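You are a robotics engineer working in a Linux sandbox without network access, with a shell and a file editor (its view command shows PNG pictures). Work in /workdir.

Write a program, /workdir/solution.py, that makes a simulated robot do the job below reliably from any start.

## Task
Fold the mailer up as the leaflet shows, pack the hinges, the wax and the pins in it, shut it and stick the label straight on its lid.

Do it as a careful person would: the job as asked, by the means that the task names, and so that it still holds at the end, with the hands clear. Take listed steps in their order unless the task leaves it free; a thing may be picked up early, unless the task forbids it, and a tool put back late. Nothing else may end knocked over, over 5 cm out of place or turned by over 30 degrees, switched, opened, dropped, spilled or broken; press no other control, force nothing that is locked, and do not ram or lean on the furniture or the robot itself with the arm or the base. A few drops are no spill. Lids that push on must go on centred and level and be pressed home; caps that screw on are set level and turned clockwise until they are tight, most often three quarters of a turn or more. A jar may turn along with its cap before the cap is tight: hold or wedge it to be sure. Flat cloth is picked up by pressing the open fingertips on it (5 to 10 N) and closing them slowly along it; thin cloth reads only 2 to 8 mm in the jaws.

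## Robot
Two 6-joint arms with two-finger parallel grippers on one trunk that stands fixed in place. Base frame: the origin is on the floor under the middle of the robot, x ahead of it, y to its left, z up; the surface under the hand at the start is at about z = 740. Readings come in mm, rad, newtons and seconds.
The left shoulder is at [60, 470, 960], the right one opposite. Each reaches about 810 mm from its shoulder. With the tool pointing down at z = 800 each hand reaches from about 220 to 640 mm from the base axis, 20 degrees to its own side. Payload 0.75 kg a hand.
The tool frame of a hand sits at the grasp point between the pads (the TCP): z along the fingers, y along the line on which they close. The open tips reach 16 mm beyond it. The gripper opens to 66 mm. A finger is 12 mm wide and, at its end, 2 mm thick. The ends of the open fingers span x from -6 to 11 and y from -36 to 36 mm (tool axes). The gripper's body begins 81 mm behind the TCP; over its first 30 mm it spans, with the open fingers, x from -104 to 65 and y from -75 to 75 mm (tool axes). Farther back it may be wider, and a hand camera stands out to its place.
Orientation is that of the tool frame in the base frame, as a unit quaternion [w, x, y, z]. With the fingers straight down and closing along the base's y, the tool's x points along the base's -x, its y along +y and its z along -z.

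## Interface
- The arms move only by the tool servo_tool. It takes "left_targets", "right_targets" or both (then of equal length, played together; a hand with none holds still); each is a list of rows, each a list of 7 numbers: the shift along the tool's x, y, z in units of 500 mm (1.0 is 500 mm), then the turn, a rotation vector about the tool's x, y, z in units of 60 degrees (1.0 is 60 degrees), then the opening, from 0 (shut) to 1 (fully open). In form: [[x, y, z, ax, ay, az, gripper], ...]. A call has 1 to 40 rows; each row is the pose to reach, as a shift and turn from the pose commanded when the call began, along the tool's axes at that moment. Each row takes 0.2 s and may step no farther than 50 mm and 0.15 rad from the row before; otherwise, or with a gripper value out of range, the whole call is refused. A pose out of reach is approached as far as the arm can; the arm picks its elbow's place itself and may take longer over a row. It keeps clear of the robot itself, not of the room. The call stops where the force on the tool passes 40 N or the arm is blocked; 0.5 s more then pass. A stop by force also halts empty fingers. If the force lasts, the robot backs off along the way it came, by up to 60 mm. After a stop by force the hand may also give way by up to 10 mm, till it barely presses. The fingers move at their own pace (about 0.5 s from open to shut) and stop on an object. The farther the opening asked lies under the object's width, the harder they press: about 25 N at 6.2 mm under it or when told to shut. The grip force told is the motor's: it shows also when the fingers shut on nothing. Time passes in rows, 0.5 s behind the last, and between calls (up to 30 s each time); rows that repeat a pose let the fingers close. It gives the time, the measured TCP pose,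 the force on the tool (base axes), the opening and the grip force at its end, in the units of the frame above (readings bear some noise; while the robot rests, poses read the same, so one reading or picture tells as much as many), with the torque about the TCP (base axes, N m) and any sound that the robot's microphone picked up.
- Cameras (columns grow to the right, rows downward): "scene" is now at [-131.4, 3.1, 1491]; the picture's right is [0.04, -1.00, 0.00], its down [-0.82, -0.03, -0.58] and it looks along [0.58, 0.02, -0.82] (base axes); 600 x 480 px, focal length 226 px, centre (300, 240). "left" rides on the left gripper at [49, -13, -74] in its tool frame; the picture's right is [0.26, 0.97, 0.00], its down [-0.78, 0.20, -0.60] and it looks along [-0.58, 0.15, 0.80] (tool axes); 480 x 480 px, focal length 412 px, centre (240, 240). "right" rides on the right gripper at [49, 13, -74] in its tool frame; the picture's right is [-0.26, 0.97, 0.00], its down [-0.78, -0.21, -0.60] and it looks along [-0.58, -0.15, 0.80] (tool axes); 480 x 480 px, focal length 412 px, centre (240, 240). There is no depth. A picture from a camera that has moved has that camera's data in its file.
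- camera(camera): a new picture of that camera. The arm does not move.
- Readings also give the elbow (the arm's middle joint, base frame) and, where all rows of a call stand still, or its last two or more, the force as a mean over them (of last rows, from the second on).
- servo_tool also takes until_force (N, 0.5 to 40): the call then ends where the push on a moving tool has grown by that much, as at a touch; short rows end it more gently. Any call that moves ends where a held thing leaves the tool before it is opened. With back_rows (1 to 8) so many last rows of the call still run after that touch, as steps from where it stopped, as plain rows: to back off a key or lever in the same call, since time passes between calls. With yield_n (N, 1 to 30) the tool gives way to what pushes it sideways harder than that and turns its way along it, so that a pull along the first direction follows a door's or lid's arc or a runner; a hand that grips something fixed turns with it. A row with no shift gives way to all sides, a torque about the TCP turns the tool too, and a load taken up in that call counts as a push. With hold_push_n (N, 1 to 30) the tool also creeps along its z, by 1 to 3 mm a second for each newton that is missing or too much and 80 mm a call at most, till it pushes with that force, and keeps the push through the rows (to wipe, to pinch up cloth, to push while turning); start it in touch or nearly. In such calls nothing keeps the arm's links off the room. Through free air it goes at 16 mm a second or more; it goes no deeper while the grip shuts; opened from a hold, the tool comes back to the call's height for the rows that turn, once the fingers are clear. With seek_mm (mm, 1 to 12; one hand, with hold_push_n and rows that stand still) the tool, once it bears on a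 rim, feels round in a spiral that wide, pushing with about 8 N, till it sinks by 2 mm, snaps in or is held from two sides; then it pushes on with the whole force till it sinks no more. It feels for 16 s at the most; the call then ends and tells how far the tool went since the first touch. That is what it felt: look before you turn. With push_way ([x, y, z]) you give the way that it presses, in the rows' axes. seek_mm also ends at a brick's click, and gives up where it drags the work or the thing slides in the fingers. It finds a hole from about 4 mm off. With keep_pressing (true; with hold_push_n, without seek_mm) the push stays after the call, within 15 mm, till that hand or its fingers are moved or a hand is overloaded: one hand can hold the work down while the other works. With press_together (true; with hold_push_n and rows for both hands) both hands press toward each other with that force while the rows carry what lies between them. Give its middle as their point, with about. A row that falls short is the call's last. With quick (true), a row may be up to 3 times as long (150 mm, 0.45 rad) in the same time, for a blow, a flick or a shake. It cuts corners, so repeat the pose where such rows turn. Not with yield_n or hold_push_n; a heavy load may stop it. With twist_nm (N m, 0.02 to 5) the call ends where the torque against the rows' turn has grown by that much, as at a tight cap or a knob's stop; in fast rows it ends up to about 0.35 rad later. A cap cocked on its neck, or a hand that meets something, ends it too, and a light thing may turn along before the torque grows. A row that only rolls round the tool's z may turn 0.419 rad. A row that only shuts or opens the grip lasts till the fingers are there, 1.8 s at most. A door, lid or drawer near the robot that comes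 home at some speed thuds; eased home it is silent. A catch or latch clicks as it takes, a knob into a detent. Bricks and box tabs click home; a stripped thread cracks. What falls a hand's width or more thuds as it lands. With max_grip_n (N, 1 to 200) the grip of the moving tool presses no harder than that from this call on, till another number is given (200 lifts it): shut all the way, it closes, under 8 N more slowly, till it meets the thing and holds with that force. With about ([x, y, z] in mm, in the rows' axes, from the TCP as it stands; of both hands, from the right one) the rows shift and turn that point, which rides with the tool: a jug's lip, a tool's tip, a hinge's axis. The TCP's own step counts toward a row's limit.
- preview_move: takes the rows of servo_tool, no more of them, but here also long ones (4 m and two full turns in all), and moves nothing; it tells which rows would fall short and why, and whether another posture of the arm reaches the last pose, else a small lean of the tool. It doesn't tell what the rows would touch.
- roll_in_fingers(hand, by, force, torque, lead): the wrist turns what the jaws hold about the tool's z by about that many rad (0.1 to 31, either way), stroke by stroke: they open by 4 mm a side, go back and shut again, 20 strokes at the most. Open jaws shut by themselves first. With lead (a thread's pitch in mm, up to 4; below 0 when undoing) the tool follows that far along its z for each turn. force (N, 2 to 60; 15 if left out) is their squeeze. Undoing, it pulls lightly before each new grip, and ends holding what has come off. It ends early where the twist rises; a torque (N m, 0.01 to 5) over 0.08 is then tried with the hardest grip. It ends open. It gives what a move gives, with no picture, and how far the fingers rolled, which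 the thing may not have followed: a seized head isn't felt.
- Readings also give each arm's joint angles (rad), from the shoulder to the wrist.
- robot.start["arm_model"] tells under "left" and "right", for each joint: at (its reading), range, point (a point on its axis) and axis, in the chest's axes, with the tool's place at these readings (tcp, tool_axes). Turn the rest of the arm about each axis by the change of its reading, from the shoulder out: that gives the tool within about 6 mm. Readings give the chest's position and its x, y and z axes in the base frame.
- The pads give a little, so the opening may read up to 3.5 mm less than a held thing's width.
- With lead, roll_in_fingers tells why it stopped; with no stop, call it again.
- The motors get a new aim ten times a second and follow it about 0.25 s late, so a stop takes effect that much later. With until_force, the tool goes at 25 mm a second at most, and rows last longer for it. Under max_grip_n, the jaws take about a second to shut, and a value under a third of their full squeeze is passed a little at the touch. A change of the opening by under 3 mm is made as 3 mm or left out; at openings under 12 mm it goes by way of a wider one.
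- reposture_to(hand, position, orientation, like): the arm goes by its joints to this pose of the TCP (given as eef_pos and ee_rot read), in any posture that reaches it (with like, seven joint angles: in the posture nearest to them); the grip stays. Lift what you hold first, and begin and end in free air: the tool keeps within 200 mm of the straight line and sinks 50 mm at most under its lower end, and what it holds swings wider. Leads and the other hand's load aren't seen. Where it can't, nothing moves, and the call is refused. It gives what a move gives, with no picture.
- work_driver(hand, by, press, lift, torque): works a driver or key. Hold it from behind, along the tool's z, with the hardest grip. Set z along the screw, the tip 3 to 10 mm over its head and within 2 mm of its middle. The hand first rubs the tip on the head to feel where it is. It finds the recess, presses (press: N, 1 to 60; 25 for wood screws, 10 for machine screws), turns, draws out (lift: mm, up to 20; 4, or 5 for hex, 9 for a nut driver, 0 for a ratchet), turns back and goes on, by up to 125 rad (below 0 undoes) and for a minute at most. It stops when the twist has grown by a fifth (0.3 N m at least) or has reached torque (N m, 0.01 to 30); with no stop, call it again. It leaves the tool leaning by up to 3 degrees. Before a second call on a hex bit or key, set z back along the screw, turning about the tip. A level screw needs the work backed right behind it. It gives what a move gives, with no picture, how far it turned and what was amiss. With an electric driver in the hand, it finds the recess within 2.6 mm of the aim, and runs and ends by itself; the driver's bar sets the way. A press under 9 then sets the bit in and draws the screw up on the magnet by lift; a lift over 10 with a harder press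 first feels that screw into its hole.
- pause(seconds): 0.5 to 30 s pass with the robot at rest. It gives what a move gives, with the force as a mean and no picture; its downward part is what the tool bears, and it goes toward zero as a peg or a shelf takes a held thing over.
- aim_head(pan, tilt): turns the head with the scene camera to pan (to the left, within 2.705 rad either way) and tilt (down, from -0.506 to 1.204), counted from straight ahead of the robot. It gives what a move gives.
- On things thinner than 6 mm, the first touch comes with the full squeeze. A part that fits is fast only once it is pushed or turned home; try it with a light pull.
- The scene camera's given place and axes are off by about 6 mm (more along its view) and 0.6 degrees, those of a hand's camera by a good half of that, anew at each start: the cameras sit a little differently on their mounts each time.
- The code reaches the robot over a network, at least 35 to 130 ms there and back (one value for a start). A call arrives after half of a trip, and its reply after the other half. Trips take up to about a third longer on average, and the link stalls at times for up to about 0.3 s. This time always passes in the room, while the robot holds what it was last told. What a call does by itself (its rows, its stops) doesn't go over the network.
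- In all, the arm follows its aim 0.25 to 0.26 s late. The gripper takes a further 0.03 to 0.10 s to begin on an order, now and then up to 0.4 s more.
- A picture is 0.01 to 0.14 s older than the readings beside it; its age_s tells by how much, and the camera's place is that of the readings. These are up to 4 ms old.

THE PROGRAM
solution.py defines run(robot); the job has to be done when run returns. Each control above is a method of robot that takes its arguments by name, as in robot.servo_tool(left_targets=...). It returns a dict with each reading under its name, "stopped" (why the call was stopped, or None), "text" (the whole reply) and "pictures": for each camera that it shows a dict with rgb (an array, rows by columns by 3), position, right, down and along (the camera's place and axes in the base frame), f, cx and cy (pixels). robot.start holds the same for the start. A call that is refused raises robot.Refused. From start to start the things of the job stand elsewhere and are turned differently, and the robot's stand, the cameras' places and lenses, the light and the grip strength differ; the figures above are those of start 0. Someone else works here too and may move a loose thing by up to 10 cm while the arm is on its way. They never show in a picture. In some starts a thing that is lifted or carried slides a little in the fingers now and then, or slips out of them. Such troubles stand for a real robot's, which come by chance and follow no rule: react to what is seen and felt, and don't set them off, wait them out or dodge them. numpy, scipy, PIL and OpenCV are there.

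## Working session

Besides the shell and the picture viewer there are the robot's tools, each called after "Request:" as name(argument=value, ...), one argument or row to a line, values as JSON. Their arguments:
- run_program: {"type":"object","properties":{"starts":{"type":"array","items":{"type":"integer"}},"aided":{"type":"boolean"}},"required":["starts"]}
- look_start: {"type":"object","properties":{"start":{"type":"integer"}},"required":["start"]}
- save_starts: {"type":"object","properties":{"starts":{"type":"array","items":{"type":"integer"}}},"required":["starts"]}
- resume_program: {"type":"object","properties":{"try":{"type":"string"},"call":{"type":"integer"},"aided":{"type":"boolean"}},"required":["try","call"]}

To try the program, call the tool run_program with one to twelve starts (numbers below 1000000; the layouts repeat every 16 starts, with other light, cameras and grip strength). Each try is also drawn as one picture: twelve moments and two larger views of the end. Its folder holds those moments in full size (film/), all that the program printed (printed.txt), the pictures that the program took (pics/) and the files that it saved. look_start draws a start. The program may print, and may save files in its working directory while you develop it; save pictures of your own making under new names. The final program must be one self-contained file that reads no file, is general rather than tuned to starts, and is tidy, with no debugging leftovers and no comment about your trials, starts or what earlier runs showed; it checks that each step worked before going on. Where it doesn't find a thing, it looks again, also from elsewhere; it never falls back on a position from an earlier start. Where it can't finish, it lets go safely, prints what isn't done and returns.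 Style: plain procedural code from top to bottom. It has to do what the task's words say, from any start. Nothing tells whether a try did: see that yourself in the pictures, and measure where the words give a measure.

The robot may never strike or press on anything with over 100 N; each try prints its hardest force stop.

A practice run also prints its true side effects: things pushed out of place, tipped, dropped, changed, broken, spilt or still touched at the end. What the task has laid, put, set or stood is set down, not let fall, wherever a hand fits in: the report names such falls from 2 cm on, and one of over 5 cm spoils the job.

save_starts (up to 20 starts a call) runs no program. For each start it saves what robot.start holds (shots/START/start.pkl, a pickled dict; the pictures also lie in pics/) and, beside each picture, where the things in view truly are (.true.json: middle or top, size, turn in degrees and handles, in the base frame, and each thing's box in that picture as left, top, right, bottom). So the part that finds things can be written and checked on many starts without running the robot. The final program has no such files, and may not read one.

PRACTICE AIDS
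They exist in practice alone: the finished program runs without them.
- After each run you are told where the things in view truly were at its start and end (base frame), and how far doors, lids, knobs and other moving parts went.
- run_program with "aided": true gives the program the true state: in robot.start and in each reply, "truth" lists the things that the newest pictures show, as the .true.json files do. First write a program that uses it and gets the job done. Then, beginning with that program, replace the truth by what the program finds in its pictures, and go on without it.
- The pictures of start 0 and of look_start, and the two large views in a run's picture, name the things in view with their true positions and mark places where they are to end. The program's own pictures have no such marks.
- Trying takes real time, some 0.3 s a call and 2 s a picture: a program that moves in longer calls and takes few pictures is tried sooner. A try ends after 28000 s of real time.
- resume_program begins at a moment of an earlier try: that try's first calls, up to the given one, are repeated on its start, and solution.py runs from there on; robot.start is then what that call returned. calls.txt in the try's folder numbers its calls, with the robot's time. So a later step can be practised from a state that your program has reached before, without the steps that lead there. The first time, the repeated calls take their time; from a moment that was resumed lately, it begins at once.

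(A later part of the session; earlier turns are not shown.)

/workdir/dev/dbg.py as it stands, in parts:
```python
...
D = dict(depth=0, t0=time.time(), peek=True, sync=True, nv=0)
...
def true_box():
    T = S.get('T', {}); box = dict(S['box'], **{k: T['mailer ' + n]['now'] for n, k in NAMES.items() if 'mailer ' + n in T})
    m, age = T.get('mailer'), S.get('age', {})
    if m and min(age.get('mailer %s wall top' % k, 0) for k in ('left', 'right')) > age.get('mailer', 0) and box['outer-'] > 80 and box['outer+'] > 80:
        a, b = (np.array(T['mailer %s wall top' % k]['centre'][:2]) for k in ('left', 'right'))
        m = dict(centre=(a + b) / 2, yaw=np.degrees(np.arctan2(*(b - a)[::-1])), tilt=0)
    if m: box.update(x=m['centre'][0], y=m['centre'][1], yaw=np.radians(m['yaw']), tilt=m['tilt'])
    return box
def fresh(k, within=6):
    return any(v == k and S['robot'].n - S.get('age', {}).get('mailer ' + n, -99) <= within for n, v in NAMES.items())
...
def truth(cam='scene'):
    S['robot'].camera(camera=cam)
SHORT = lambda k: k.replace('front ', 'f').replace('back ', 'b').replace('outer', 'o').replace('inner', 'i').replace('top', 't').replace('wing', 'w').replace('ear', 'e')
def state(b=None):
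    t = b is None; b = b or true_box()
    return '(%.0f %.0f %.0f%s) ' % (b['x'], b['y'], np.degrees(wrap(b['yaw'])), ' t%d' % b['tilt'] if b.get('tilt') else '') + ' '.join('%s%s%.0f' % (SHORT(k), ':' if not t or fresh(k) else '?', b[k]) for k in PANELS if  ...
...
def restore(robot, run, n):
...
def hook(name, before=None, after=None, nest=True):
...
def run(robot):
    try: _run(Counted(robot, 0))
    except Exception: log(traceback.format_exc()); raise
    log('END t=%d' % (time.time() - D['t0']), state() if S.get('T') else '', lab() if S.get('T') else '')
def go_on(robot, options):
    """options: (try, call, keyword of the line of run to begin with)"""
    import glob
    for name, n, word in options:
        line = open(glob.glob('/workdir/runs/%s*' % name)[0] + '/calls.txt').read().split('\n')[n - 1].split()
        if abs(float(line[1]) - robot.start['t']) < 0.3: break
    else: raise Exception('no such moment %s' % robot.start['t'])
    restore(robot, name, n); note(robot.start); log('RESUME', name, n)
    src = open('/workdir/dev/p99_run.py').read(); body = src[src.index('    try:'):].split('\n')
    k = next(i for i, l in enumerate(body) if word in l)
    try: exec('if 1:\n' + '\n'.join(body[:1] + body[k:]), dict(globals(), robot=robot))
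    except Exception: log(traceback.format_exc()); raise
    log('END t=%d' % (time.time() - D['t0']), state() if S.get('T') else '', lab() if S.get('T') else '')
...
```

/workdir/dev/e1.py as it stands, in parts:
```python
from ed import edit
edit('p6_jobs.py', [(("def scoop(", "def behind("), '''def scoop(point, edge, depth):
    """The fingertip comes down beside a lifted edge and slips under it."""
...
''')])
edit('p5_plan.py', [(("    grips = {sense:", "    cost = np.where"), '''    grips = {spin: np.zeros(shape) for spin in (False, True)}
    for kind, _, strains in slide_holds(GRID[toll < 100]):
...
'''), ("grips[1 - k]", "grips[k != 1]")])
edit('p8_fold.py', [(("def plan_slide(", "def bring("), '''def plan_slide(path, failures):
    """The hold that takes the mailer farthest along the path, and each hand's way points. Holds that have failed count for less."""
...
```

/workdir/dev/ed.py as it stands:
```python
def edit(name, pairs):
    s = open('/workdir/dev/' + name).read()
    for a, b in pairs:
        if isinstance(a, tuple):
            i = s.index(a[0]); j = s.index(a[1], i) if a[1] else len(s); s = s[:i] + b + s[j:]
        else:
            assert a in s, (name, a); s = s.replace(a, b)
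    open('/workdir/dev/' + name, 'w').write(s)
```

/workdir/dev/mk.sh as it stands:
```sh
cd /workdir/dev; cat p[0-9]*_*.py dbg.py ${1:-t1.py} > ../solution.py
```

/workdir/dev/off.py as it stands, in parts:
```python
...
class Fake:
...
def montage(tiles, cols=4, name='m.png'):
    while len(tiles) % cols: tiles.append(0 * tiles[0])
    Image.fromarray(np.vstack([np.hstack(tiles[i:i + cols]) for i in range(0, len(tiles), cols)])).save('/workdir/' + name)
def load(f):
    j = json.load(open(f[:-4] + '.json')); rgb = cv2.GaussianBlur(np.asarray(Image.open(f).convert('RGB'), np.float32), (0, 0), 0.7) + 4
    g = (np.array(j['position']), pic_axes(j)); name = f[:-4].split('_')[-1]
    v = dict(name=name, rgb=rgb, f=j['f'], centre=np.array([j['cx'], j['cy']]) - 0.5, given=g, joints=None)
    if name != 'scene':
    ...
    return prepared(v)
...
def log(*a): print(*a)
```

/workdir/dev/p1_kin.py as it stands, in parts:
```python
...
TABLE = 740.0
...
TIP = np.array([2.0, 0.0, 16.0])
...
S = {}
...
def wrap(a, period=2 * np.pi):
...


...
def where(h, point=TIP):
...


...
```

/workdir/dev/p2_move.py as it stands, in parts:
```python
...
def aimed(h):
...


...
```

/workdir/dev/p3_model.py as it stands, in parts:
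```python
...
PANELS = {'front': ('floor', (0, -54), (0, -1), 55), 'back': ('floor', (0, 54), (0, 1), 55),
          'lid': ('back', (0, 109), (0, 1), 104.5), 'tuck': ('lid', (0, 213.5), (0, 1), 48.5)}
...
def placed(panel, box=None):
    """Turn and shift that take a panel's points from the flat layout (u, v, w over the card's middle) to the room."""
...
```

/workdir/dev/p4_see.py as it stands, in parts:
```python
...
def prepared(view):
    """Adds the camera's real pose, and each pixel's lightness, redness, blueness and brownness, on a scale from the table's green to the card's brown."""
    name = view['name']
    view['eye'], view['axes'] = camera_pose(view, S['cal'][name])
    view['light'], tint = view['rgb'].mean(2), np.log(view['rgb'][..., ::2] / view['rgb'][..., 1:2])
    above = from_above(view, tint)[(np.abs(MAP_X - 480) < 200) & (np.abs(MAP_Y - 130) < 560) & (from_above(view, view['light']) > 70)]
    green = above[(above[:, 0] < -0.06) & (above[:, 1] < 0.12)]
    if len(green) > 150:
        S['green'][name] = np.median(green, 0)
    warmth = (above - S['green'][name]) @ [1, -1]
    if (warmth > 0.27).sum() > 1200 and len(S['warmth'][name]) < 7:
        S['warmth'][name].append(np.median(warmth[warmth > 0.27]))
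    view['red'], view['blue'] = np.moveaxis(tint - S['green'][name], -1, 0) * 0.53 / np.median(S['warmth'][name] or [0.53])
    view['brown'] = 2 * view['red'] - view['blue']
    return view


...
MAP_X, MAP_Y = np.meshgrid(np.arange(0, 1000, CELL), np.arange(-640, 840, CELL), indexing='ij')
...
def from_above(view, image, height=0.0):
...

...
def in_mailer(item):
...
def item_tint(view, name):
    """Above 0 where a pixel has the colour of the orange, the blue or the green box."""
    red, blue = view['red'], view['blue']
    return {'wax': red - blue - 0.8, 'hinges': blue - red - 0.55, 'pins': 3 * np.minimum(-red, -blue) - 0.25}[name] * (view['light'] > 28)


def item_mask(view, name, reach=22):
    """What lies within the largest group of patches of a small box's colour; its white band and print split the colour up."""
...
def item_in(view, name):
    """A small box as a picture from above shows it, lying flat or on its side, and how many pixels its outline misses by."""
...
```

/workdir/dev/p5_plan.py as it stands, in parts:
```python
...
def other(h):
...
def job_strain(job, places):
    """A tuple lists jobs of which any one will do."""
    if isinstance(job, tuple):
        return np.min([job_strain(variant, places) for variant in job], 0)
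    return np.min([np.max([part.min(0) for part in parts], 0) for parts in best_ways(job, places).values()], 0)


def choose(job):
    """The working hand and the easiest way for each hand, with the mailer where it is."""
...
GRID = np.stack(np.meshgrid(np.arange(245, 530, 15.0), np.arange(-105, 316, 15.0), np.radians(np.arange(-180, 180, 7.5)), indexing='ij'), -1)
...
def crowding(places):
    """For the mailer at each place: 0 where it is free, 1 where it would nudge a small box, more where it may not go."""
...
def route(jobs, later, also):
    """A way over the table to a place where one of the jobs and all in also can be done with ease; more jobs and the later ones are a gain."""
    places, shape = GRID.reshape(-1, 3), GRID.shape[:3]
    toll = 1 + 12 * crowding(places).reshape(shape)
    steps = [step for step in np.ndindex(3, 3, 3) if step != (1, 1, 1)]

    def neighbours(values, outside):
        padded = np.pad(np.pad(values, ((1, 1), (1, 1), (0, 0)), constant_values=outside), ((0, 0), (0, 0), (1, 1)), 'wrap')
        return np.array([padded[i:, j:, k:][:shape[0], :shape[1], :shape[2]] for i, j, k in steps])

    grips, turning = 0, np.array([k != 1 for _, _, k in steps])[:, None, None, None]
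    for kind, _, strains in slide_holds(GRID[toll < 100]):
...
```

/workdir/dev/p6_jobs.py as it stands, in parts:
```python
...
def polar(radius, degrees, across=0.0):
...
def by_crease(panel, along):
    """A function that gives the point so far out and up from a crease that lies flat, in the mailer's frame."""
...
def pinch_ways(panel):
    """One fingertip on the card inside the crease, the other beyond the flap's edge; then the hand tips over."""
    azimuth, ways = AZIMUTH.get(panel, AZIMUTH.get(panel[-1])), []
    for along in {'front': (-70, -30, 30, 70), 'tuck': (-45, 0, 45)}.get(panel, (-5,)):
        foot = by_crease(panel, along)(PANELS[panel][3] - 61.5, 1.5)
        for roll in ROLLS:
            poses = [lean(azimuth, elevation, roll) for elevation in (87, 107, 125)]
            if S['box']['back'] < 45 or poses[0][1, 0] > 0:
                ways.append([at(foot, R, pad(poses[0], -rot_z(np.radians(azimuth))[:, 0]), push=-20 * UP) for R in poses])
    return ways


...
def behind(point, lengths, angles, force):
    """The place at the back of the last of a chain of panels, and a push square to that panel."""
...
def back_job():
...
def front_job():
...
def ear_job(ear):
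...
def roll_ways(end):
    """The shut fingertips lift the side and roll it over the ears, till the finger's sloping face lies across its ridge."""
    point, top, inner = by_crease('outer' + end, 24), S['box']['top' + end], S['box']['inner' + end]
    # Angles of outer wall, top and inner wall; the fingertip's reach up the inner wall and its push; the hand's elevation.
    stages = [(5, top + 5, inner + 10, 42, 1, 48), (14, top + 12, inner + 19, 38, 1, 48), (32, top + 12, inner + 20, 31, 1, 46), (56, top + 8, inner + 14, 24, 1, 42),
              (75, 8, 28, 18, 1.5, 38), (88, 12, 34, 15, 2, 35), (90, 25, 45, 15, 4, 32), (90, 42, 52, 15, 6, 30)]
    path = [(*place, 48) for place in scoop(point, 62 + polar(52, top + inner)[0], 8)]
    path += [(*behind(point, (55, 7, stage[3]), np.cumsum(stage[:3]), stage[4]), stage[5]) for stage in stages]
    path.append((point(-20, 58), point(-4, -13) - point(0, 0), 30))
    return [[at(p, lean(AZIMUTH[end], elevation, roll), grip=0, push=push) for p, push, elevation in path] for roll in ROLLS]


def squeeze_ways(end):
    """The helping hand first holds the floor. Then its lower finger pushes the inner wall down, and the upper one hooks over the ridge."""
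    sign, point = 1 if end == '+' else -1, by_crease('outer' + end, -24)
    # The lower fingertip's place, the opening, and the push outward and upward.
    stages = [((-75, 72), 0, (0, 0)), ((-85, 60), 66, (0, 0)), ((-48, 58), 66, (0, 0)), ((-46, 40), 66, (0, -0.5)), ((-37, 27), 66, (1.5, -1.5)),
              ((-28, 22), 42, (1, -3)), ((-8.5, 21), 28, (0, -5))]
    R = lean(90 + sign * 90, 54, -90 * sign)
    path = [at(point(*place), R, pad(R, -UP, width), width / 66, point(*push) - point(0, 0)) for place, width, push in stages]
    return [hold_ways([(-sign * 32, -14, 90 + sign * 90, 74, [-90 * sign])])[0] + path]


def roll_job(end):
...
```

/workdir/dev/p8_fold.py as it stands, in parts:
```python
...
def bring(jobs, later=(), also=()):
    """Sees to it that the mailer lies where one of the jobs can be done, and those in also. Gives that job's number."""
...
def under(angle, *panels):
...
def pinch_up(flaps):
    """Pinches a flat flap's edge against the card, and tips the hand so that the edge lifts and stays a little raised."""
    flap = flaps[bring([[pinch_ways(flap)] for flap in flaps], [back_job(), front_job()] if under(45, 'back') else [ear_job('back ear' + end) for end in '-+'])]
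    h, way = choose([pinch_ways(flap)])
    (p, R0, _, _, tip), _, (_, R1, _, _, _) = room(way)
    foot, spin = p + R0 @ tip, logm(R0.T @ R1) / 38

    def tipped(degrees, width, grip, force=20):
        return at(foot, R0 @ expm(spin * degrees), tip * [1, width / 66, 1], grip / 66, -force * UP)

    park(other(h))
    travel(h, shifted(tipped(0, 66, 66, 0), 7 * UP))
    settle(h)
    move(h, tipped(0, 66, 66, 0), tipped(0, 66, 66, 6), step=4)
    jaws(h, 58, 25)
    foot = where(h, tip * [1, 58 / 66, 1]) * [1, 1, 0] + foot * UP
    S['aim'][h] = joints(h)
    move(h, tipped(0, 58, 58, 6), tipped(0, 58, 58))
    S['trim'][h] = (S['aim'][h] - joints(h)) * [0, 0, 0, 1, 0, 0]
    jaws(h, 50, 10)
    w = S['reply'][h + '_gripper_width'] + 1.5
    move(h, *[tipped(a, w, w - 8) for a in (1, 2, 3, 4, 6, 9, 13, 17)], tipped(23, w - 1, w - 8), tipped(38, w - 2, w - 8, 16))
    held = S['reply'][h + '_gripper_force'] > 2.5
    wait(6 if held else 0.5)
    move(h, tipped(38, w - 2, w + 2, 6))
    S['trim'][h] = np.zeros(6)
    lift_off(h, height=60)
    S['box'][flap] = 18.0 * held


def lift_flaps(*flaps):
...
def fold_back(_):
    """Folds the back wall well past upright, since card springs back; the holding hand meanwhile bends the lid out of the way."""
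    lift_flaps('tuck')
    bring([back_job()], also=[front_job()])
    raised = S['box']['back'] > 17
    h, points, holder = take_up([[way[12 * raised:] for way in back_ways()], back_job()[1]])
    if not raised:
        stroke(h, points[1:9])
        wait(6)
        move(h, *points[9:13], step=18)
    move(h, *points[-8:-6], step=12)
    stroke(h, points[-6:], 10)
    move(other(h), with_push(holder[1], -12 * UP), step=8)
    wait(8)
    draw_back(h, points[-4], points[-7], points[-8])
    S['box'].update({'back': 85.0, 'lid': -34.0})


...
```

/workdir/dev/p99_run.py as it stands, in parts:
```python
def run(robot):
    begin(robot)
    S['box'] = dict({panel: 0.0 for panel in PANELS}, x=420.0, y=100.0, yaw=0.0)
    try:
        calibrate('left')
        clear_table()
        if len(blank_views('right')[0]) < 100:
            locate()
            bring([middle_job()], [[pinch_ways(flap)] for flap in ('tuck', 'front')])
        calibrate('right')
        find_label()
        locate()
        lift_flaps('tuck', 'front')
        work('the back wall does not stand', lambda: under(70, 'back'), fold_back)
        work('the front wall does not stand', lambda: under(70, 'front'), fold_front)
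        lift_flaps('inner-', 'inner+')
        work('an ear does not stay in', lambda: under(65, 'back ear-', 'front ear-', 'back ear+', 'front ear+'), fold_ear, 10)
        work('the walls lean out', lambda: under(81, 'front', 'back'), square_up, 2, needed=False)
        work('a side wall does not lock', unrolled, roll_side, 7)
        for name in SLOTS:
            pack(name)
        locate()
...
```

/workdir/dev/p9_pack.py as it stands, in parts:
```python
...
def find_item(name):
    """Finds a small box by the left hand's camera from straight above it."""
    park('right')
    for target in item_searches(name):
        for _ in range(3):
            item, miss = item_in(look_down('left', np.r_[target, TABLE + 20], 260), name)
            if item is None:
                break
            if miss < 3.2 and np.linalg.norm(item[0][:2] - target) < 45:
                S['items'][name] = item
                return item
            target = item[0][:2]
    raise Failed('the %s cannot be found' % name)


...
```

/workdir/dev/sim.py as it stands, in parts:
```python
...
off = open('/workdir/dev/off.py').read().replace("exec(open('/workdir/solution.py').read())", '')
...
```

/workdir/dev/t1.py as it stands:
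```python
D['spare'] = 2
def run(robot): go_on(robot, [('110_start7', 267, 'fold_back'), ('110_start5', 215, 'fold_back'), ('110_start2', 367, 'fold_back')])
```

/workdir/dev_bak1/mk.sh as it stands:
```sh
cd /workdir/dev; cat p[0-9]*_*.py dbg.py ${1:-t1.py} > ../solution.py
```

View /workdir/m.png

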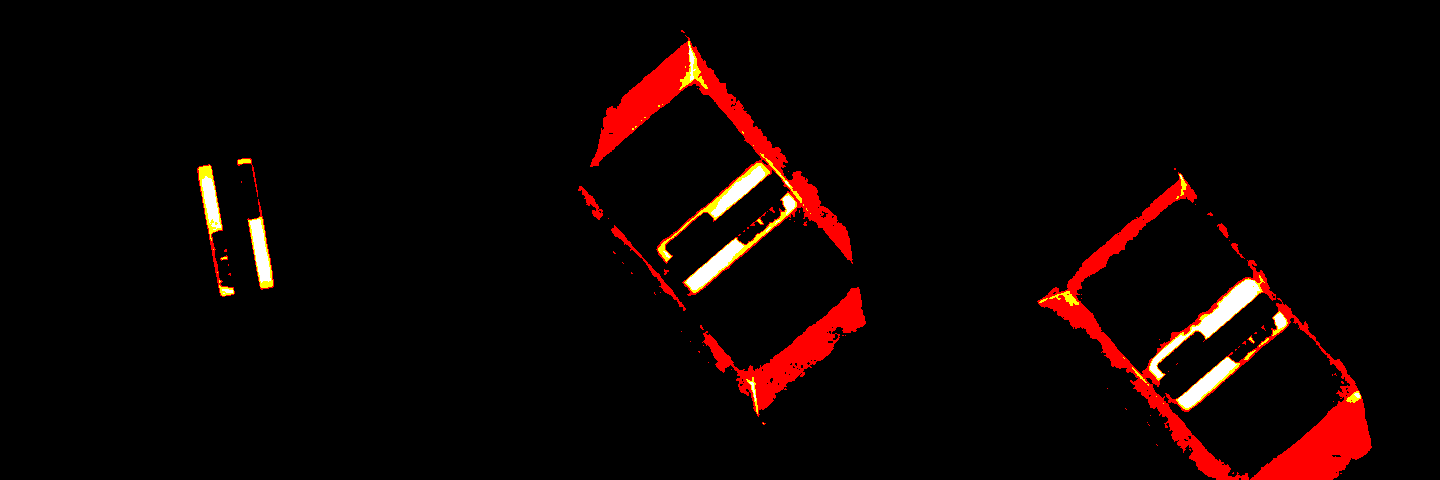

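```bash
cd /workdir/dev; cat > /tmp/e.py <<'E'
import sys; sys.path.insert(0,'/workdir/dev')
from ed import edit
edit('p4_see.py', [("""    above = from_above(view, tint)[(np.abs(MAP_X - 480) < 200) & (np.abs(MAP_Y - 130) < 560) & (from_above(view, view['light']) > 70)]
""", """    light = from_above(view, view['light'])
    near = (np.abs(MAP_X - 480) < 200) & (np.abs(MAP_Y - 130) < 560) & (light > 70)
    above, view['level'] = from_above(view, tint)[near], np.median(light[near]) if near.any() else 130
"""),
("""    red, blue = view['red'], view['blue']
    return {'wax': red - blue - 0.8,""", """    red, blue, shade = view['red'], view['blue'], np.maximum(np.log(view['level'] / view['light']), 0)
    return {'wax': red - blue - 0.8 - 0.55 * shade,"""),
("the blue or the green box.", "the blue or the green box; card in the shade comes near to orange.")])
E
python /tmp/e.py; sh mk.sh; cat > /tmp/a.py <<'E'
exec(open('/workdir/dev/off.py').read())
np.set_printoptions(precision=2, suppress=True, linewidth=200)
restore(NoRobot, '111_start7', 705)
tiles=[]
for n in (762,785,787,789):
    v=load('/workdir/runs/111_start7/pics/%d_left.png'%n)
    t=np.dstack([(item_tint(v,'wax')>0)*255,item_mask(v,'wax')*120,(item_tint(v,'pins')>0)*255]).astype(np.uint8)
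    tiles.append(t); print(v['level'], item_in(v,'wax'))
montage([cv2.resize(t,None,fx=.6,fy=.6) for t in tiles],4)
E
python /tmp/a.py
```

```text
item? wax 2.9
142.52795 ((array([397.86, 577.3 ,   3.14,   0.  ]), (85, 36, 20)), np.float64(2.9216493583965137))
130.52008 ((array([444.48, 164.17,   3.15,   3.  ]), (85, 36, 20)), np.float64(1.2548679977340504))
140.3158 ((array([443.71, 163.  ,   3.15,   3.  ]), (85, 36, 20)), np.float64(1.68447012149564))
126.44767 ((array([444.04, 164.78,   3.15,   3.  ]), (85, 36, 20)), np.float64(1.2789839718864262))
```

View /workdir/m.png

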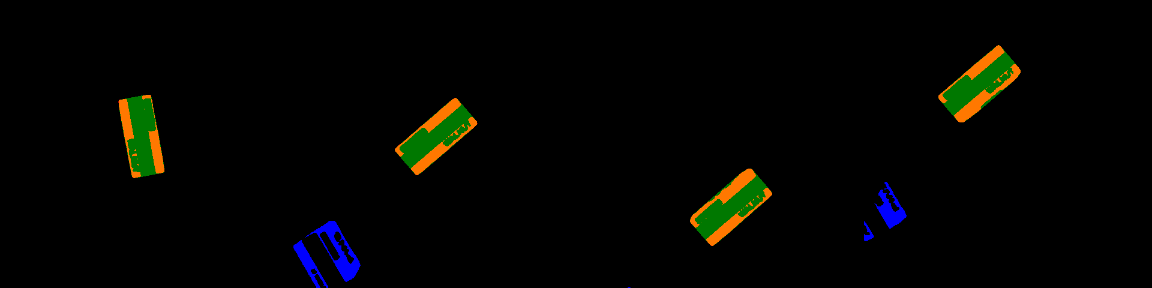

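```bash
cd /workdir/runs; for r in 1[01][0-9]_*; do echo $r $(stat -c '%y' $r/solution.py | cut -c12-19) $(stat -c '%y' $r/mark_0.pkl 2>/dev/null | cut -c12-19) $(stat -c '%y' $r/log.txt | cut -c12-19) $(tail -1 $r/log.txt | cut -c1-20) $(tail -1 $r/calls.txt); done; du -sh /workdir/runs; df -h /workdir | tail -1
```

```text
100_start0 17:39:46 17:39:47 17:43:31 134 END t=223 (345 134 286.8 s servo_tool
100_start13 17:39:46 17:39:48 17:55:31 518 END t=943 (479 518 1316.9 s servo_tool
100_start2 17:39:47 17:39:48 17:47:16 223 END t=447 (340 223 609.8 s camera
100_start7 17:39:47 17:39:48 17:42:35 105 END t=167 (365 105 209.6 s servo_tool
101_start0 18:02:10 18:02:10 18:31:35 760 END t=1764 (50 760 2209.9 s servo_tool
101_start13 18:02:09 18:02:10 18:17:09 408 END t=898 (396 408 1140.1 s camera
101_start2 18:02:21 18:02:21 18:20:53 468 END t=1111 (40 468 1405.8 s servo_tool
101_start4 18:02:09 18:02:10 18:04:50 98 END t=159 (399 98 214.3 s servo_tool
101_start7 18:02:09 18:02:10 18:27:06 669 END t=1496 (38 669 1951.1 s servo_tool
101_start9 18:02:20 18:02:21 18:30:34 750 END t=1692 (47 750 2194.5 s servo_tool
102_start0 19:08:22 71 201.6 s servo_tool
102_start13 19:08:22 68 182.3 s servo_tool
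102_start2 19:08:22 67 173.9 s servo_tool
102_start7 19:08:33 67 184.0 s servo_tool
102_start9 19:08:22 69 205.2 s servo_tool
103_start0 19:10:49 105 281.0 s servo_tool
103_start7 19:10:49 102 263.9 s servo_tool
104_start7 19:14:14 19:15:48 46 again [-2.5 1 46 150.6 s servo_tool
105_start7 19:16:29 19:19:00 68 far rep [-2.7 68 252.9 s servo_tool
106_start0 19:19:51 138 414.2 s servo_tool
106_start13 19:19:51 138 406.5 s servo_tool
106_start3 19:19:50 137 402.2 s servo_tool
107_start0 19:46:02 19:46:03 19:56:24 336 END t=621 (326 336 837.6 s servo_tool
107_start2 19:45:50 19:45:51 20:09:58 630 END t=1447 (48 630 1868.2 s servo_tool
107_start4 19:45:50 19:45:51 20:05:12 497 END t=1161 (35 497 1480.6 s camera
107_start7 19:45:50 19:45:51 20:04:12 456 END t=1101 (40 456 1407.8 s servo_tool
107_start9 19:45:49 19:45:50 20:04:31 469 END t=1121 (47 469 1395.5 s servo_tool
108_start0 20:11:31 20:15:45 195 close l e [ 2 196 475.0 s camera
109_start7 20:17:41 20:27:02 371 6 l e [ 1 2 - 371 995.9 s camera
110_start0 20:43:19 20:43:20 21:12:17 667 END t=1737 (37 667 1751.3 s servo_tool
110_start2 20:43:20 20:43:20 21:06:17 522 END t=1376 (40 522 1375.4 s servo_tool
110_start5 20:43:24 20:43:25 21:04:23 452 END t=1257 (46 452 1233.0 s servo_tool
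110_start7 20:43:20 20:43:21 21:02:31 438 END t=1150 (37 438 1171.9 s servo_tool
111_start7 21:17:33 21:45:33 801 END t=1679 (44 801 1940.4 s servo_tool
112_start5 21:46:28 22:18:32 873 END t=1922 (35 873 2171.7 s servo_tool
2.1G	/workdir/runs
/dev/vda        252G  3.7G   78G   5% /stat: cannot statx '102_start0/log.txt': No such file or directory
tail: cannot open '102_start0/log.txt' for reading: No such file or directory
stat: cannot statx '102_start13/log.txt': No such file or directory
tail: cannot open '102_start13/log.txt' for reading: No such file or directory
stat: cannot statx '102_start2/log.txt': No such file or directory
tail: cannot open '102_start2/log.txt' for reading: No such file or directory
stat: cannot statx '102_start7/log.txt': No such file or directory
tail: cannot open '102_start7/log.txt' for reading: No such file or directory
stat: cannot statx '102_start9/log.txt': No such file or directory
tail: cannot open '102_start9/log.txt' for reading: No such file or directory
stat: cannot statx '103_start0/log.txt': No such file or directory
tail: cannot open '103_start0/log.txt' for reading: No such file or directory
stat: cannot statx '103_start7/log.txt': No such file or directory
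tail: cannot open '103_start7/log.txt' for reading: No such file or directory
stat: cannot statx '106_start0/log.txt': No such file or directory
tail: cannot open '106_start0/log.txt' for reading: No such file or directory
stat: cannot statx '106_start13/log.txt': No such file or directory
tail: cannot open '106_start13/log.txt' for reading: No such file or directory
stat: cannot statx '106_start3/log.txt': No such file or directory
tail: cannot open '106_start3/log.txt' for reading: No such file or directory
```

```bash
cd /workdir/dev; /usr/bin/time -v python sim.py 7 2>&1 | grep -e Maxim -e User || python - <<'E'
import subprocess, resource
subprocess.run(['python','sim.py','7']); print(resource.getrusage(resource.RUSAGE_CHILDREN).ru_maxrss/1e3)
E
free -m; python -m cProfile -s cumtime sim.py 7 | head -30 | cut -c1-130
```

```text
7 46s 11 v517/435 pinL7 p~(425,30,-8) p>(410,30,23) pinL5 bacL6 froR6 j>(425,-30,38) pinR3 j>(365,75,105) pinL6 earR5 j>(395,15,75) earL2 earL7 j~(410,0,-60) j>(425,-15,-105) earL3 squR0 rolL6 j~(395,-60,158) j>(395,-60,90) rolL3 j>(395,150,150) pack winR8 winR8 j>(380,0,53) tucR4 tucR4 preR1 lab5 <moL5
555.632
               total        used        free      shared  buff/cache   available
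Mem:            3984         352        3532          13         332        3631
Swap:              0           0           0
7 48s 11 v517/435 pinL7 p~(425,30,-8) p>(410,30,23) pinL5 bacL6 froR6 j>(425,-30,38) pinR3 j>(365,75,105) pinL6 earR5 j>(395,15,75
         3507681 function calls (3483688 primitive calls) in 48.917 seconds

   Ordered by: cumulative time

   ncalls  tottime  percall  cumtime  percall filename:lineno(function)
    537/1    0.035    0.000   48.919   48.919 {built-in method builtins.exec}
        1    0.001    0.001   48.919   48.919 sim.py:1(<module>)
       17    0.002    0.000   46.855    2.756 <string>:1276(bring)
       11    0.245    0.022   46.406    4.219 <string>:780(route)
     2914   16.076    0.006   38.867    0.013 <string>:708(strain)
      128    0.038    0.000   35.662    0.279 <string>:739(best_ways)
     2184    2.168    0.001   35.658    0.016 <string>:724(strain_at)
  114/104    0.001    0.000   35.552    0.342 <string>:747(job_strain)
      9/7    0.000    0.000   20.479    2.926 <string>:1293(work)
     5850    3.360    0.001   15.183    0.003 <string>:703(height_at)
        1    0.000    0.000   11.259   11.259 <string>:1502(fold_tuck)
        6    0.000    0.000    8.087    1.348 <string>:1348(lift_flaps)
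        4    0.001    0.000    8.078    2.019 <string>:1318(pinch_up)
     5873    7.389    0.001    7.392    0.001 <string>:565(cells)
     3797    5.066    0.001    7.257    0.002 <string>:81(ik)
        4    0.000    0.000    7.079    1.770 <string>:1418(fold_ear)
       22    0.300    0.014    6.101    0.277 <string>:1059(slide_holds)
        2    0.000    0.000    5.119    2.559 <string>:1443(roll_side)
       11    2.544    0.231    4.551    0.414 <string>:770(crowding)
    29565    0.028    0.000    3.515    0.000 fromnumeric.py:51(_wrapfunc)
    19718    0.031    0.000    1.805    0.000 fromnumeric.py:2241(clip)
    19678    0.013    0.000    1.754    0.000 {method 'clip' of 'numpy.ndarray' objects}
     9285    0.014    0.000    1.742    0.000 fromnumeric.py:3618(round)
    19718    1.703    0.000    1.741    0.000 _methods.py:98(_clip)
```

```bash
cd /workdir/dev; cat > /tmp/e.py <<'E'
import sys; sys.path.insert(0,'/workdir/dev')
from ed import edit
edit('p6_jobs.py', [("""    point, top, inner = by_crease('outer' + end, 24), S['box']['top' + end], S['box']['inner' + end]
""", """    point, (outer, top, inner) = by_crease('outer' + end, 24), (S['box'][panel + end] for panel in ('outer', 'top', 'inner'))
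"""),
("""    path.append((point(-20, 58)""", """    if outer + top + inner > 70:
        # A side that has sprung back is pushed by its ridge instead.
        path = [(point(*polar(55, outer) + [25, 0]), np.zeros(3), 42)]
        path += [(*behind(point, (55, 1), (a, a + 40), 3), 42 - a / 10) for a in np.linspace(min(outer, 80), 90, 5)] + [(point(-4, 58), point(-4, -6) - point(0, 0), 31)]
    path.append((point(-20, 58)"""),
("((-75, 72), 0, (0, 0)), ((-85, 60), 66, (0, 0)), ((-48, 58), 66, (0, 0))", "((-75, 78), 0, (0, 0)), ((-85, 72), 66, (0, 0)), ((-48, 70), 66, (0, 0))")])
edit('p5_plan.py', [("""    if isinstance(job, tuple):
        return np.min""", """    if len(places) > 2000:
        return np.concatenate([job_strain(job, part) for part in np.array_split(places, 2)])
    if isinstance(job, tuple):
        return np.min"""),
("    toll = 1 + 12 * crowding(places).reshape(shape)", "    toll = 1 + 12 * np.array([crowding(row.reshape(-1, 3)) for row in GRID]).reshape(shape)")])
edit('p9_pack.py', [("if miss < 3.2 and", "if miss < 3.2 + 3 * in_mailer(item) and")])
s = open('dbg.py').read()
s += '''WATCH = {'roll_side': 'helper', 'fold_wing': 'scene', 'fold_tuck': 'scene', 'tuck_in': 'scene', 'press_lid': 'scene'}
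def _watching(name):
    f = globals()[name]
    def g(*a):
        D['watch'] = name; D['hand'] = None
        try: return f(*a)
        finally: D['watch'] = None
    globals()[name] = g
for n_ in WATCH: _watching(n_)
def _quiet(name):
    f = globals()[name]
    def g(*a, **k):
        w, D['watch'] = D.get('watch'), None
        try: return f(*a, **k)
        finally: D['watch'] = w
    globals()[name] = g
for n_ in 'bring locate lift_flaps take_up lift_off travel press_on draw_back back_out settle'.split(): _quiet(n_)
hook('choose', after=lambda r, job: D.update(hand=r[0]), nest=False)
def _watch(tag):
    if not (D.get('watch') and D.get('hand') and S.get('T')): return
    h = D['hand']; before = true_box()
    truth(other(h) if WATCH[D['watch']] == 'helper' else 'scene')
    b = true_box(); M, o = placed('floor'); out = []
    for g in (h, other(h)):
        if where(g)[2] < TABLE + 260: out += [g[0], np.round(M.T @ (where(g) - o)).astype(int), np.round(M.T @ (where(g) - aimed(g)[0] - aimed(g)[1] @ TIP)).astype(int), 'F', np.round(M.T @ np.array(S['reply'][g + '_force'])).astype(int), 'g%.0f/%.0f' % (S['reply'][g + '_gripper_width'], S['reply'][g + '_gripper_force'])]
    keys = [k for k in PANELS if (k[:3] in ('out', 'top', 'inn') and 3 < b['outer' + k[-1]]) == (D['watch'] == 'roll_side') and (k[:3] in ('out', 'top', 'inn')) == (D['watch'] == 'roll_side') and 'ear' not in k and k not in ('front', 'back') and fresh(k, 0)]
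    log('w', tag, *out, '|', np.round(M.T @ [b['x'] - S['box']['x'], b['y'] - S['box']['y'], 0])[:2].astype(int), round(np.degrees(wrap(b['yaw'] - S['box']['yaw']))), *['%s%.0f' % (SHORT(k), b[k]) for k in keys])
hook('together', after=lambda r, *a: D.get('watch') != 'roll_side' and _watch('t'), nest=False)
hook('move', after=lambda r, *a, **k: _watch('m'), nest=False)
hook('jaws', after=lambda r, *a: _watch('j'), nest=False)
'''
open('dbg.py', 'w').write(s)
E
python /tmp/e.py; echo "D['spare'] = 3" > t1.py; sh mk.sh; /usr/bin/time -v python sim.py 7 2>&1 | grep -e Maxim -e User || python - <<'E'
import subprocess, resource
subprocess.run(['python','sim.py','7']); print(resource.getrusage(resource.RUSAGE_CHILDREN).ru_maxrss/1e3)
E
cat > /tmp/a.py <<'E'
exec(open('/workdir/dev/off.py').read())
restore(NoRobot, '112_start5', 722)
S['robot'].camera = lambda **k: None
S['reply'] = Fake(5).start
print(state(S['box']))
for p in roll_ways('+')[0]: print(p[0]+p[1]@p[4], p[3])
D['watch']='roll_side'; choose(roll_job('+')); _watch('m')
E
python /tmp/a.py
```

```text
7 42s 11 v517/435 pinL7 p~(425,30,-8) p>(410,30,23) pinL5 bacL6 froR6 j>(425,-30,38) pinR3 j>(365,75,105) pinL6 earR5 j>(395,15,75) earL2 earL7 j~(410,0,-60) j>(425,-15,-105) earL3 squR0 rolL6 j~(395,-60,158) j>(395,-60,90) rolL3 j>(395,150,150) pack winR8 winR8 j>(380,0,53) tucR4 tucR4 preR1 lab5 <moL5
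177.468
(346 -10 89) front:80 back:82 lid:-26 tuck:20 fe-:85 be-:84 i-:16 fe+:84 be+:85 o+:50 t+:43 i+:62
[158.1  24.   42.4] [0. 0. 0.]
[136.6  24.   43.4] [-3.  0. -0.]
[128.5  24.   49.4] [-3.   0.  -0.5]
[119.6  24.   53.9] [-2.8  0.  -1. ]
[110.   24.   56.8] [-2.6  0.  -1.5]
[100.  24.  58.] [-2.3  0.  -1.9]
[94. 24. 58.] [-4.  0. -6.]
[78. 24. 58.] [ -4.   0. -13.]
by left 0.49
w m l [468 -15 235] [ -20 -140  -83] F [0 0 0] g66/0 r [ 38  69 192] [  37 -120  -42] F [0 1 0] g66/0 | [  2 -10] 0 o+50 t+43 i+62
```

```bash
cd /workdir/dev; cat > /tmp/e.py <<'E'
import sys; sys.path.insert(0,'/workdir/dev')
from ed import edit
edit('p6_jobs.py', [("if S['box']['back'] < 45 or poses[0][1, 0] > 0:", "if poses[0][1, 0] > -0.5:")])
edit('p8_fold.py', [("    bring([back_job()], also=[front_job()])", "    bring([back_job()], [[pinch_ways('front')], front_job()])"),
("[back_job(), front_job()] if under(45, 'back') else [ear_job('back ear' + end) for end in '-+'])]", "{'tuck': [back_job()], 'front': [front_job()]}.get(flaps[0], [ear_job('back ear' + end) for end in '-+']))]")])
edit('p99_run.py', [("        lift_flaps('tuck', 'front')\n", ""), ("[[pinch_ways(flap)] for flap in ('tuck', 'front')]", "[[pinch_ways('tuck')], back_job()]")])
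edit('sim.py', [("        lift_flaps('tuck', 'front')\n", ""), ("[[pinch_ways(flap)] for flap in ('tuck', 'front')]", "[[pinch_ways('tuck')], back_job()]")])
E
python /tmp/e.py; sh mk.sh; (python sim.py 7 2 8 9 0 1 3 4 > s1.txt &  python sim.py 13 10 5 6 11 12 14 15 > s2.txt; wait); cat s1.txt s2.txt | sed 's/ ear.* pack/ .. pack/'
```

```text
7 44s 12 v517/435 p~(410,-30,8) pinL7 bacL3 pinR9 j>(380,45,-15) froR3 j>(380,30,-105) pinR5 j>(395,0,-68) pinL3 j>(350,60,-105) .. pack j>(365,30,-53) winL3 j>(365,-30,-128) winR3 j>(350,15,-38) tucL5 tucR7 preR1 lab5 <moL5
2 33s 11 v824/73 p~(380,-15,-8) v420 p>(410,-30,23) pinL4 bacL4 j~(395,105,165) j>(395,105,-158) pinL3 froL7 j>(380,30,-105) pinR5 j>(395,0,-68) pinL3 j>(410,45,-90) .. pack winR8 winR8 j>(380,0,53) tucR4 tucR4 preR1 lab5 <moL5
8 36s 18 v856/0 p~(455,135,-38) f~(470,120,-30) p~(455,0,23) v277 pinL5 p>(470,45,-8) bacL8 j>(410,225,-90) pinL6 j~(455,105,83) j~(455,30,173) j>(455,30,-158) froL2 j>(440,-30,-120) pinR3 j>(500,105,-53) pinL3 j>(410,45,-98) .. pack j>(455,75,135) winR7 j>(485,60,150) winR7 j~(455,15,-98) j>(455,15,-45) tucL3 tucR14 preR3 lab13 <moL13
9 50s 16 v967/95 p~(380,60,30) f>(365,0,30) v502 pinL6 p>(365,60,0) bacL5 pinL8 j~(395,90,135) j>(380,15,-173) froL0 j>(425,30,143) pinL3 j>(380,15,53) pinR3 .. pack winR8 winR8 j~(365,15,-75) j>(365,15,-38) tucL4 tucR8 preR0 lab5 <moL5
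0 39s 11 v938/287 p>(380,0,23) pinL5 bacL6 j~(365,75,165) j>(365,75,-165) pinL3 froL5 j>(380,30,-105) pinR5 j>(365,15,-83) pinL7 .. pack winR8 winR8 j>(380,15,38) tucR7 tucR5 preR3 lab7 <moL4
1 36s 11 v1086/59 p~(365,0,-8) v408 p~(395,0,15) pinL5 bacL2 j~(365,75,165) j>(365,75,-165) pinL3 froL5 j>(380,30,-105) pinR5 j>(395,15,-68) pinL4 j>(410,60,-90) .. pack winR8 winR8 j>(380,0,53) tucR4 tucR4 preR1 lab5 <moL5
3 41s 12 v884/124 p>(455,-15,30) pinL3 bacL8 j~(365,75,165) j>(365,75,-165) pinL3 froL5 j>(425,30,143) pinL3 j>(395,0,60) pinR3 .. pack winR8 winR8 j>(380,15,45) tucR5 tucR6 preR3 lab5 <moL5
4 35s 12 v605/378 p~(410,0,15) pinL5 bacL6 j~(365,75,165) j>(365,75,-165) pinL3 froL5 j>(425,30,143) pinL3 j>(380,0,68) pinR3 .. pack winR8 winR8 j>(380,15,45) tucR5 tucR6 preR3 lab5 <moL5
13 36s 13 v929/144 p>(425,0,23) pinL4 bacL7 j~(365,75,165) j>(365,75,-165) pinL3 froL5 j>(425,30,143) pinL3 j>(380,15,53) pinR3 .. pack winR8 winR8 j>(350,30,-30) tucL6 tucR8 preR1 lab4 <moL4
10 38s 14 v978/9 p>(410,-15,38) v487 pinL5 p~(425,45,8) f>(395,60,0) bacL6 pinL9 j~(410,75,128) j>(410,30,-165) froL1 j>(380,30,-105) pinR5 j>(470,60,-53) pinL3 j>(380,60,-98) .. pack winR8 winR8 j~(410,15,-75) j>(410,15,-38) tucL5 tucR11 preR1 lab8 <moL8
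5 40s 14 v668/123 p~(440,120,165) p~(440,60,98) p>(425,-15,30) pinL4 bacL7 j~(395,105,165) j>(395,105,-158) pinL3 froL7 j>(380,30,-105) pinR5 j>(410,15,-60) pinL3 j>(395,45,-98) .. pack winR8 winR8 j>(395,0,45) tucR5 tucR5 preR2 lab4 <moL4
6 39s 13 v942/102 p~(380,45,-8) p>(380,15,23) pinL5 bacL6 j~(365,75,165) j>(365,75,-165) pinL3 froL5 j>(425,30,143) pinL3 j>(380,15,53) pinR3 .. pack winR8 winR8 j>(365,30,45) tucR5 tucR6 preR3 lab3 <moL3
11 40s 13 v1073/3 p~(410,30,8) p>(395,0,23) v417 pinL5 bacL6 j~(365,75,165) j>(365,75,-165) pinL3 froL5 j>(425,30,143) pinL3 j~(455,45,-75) pinL7 j>(350,75,-105) .. pack winR8 winR8 j>(365,30,-30) tucL6 tucR9 preR1 lab7 <moL5
12 34s 12 v1098/53 p~(365,15,-8) v350 p>(380,15,23) pinL5 bacL6 j~(365,75,165) j>(365,75,-165) pinL3 froL5 j>(380,30,-105) pinR5 j>(455,45,-60) pinL3 j>(350,60,-105) .. pack winR8 winR8 j>(365,15,45) tucR6 tucR4 preR3 lab7 <moL4
14 40s 13 v1074/124 pinL9 p~(335,105,-53) p>(365,45,0) bacL3 pinL9 j~(380,60,158) j>(380,15,-173) froL0 j>(380,30,-105) pinR5 j>(365,15,-83) pinL7 .. pack winR8 winR8 j>(365,30,45) tucR5 tucR6 preR3 lab3 <moL3
15 29s 18 v943/61 p~(335,120,-135) p~(365,90,-173) v471 p~(365,120,158) p>(350,90,150) pinR3 p~(410,75,98) p~(365,15,23) p>(365,15,8) bacL2 j~(290,45,-98) j>(350,90,-150) pinL3 froL5 j>(395,0,128) pinL3 j>(380,15,60) pinR4 .. pack winR8 winR8 j>(380,0,53) tucR4 tucR4 preR1 lab5 <moL5
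```

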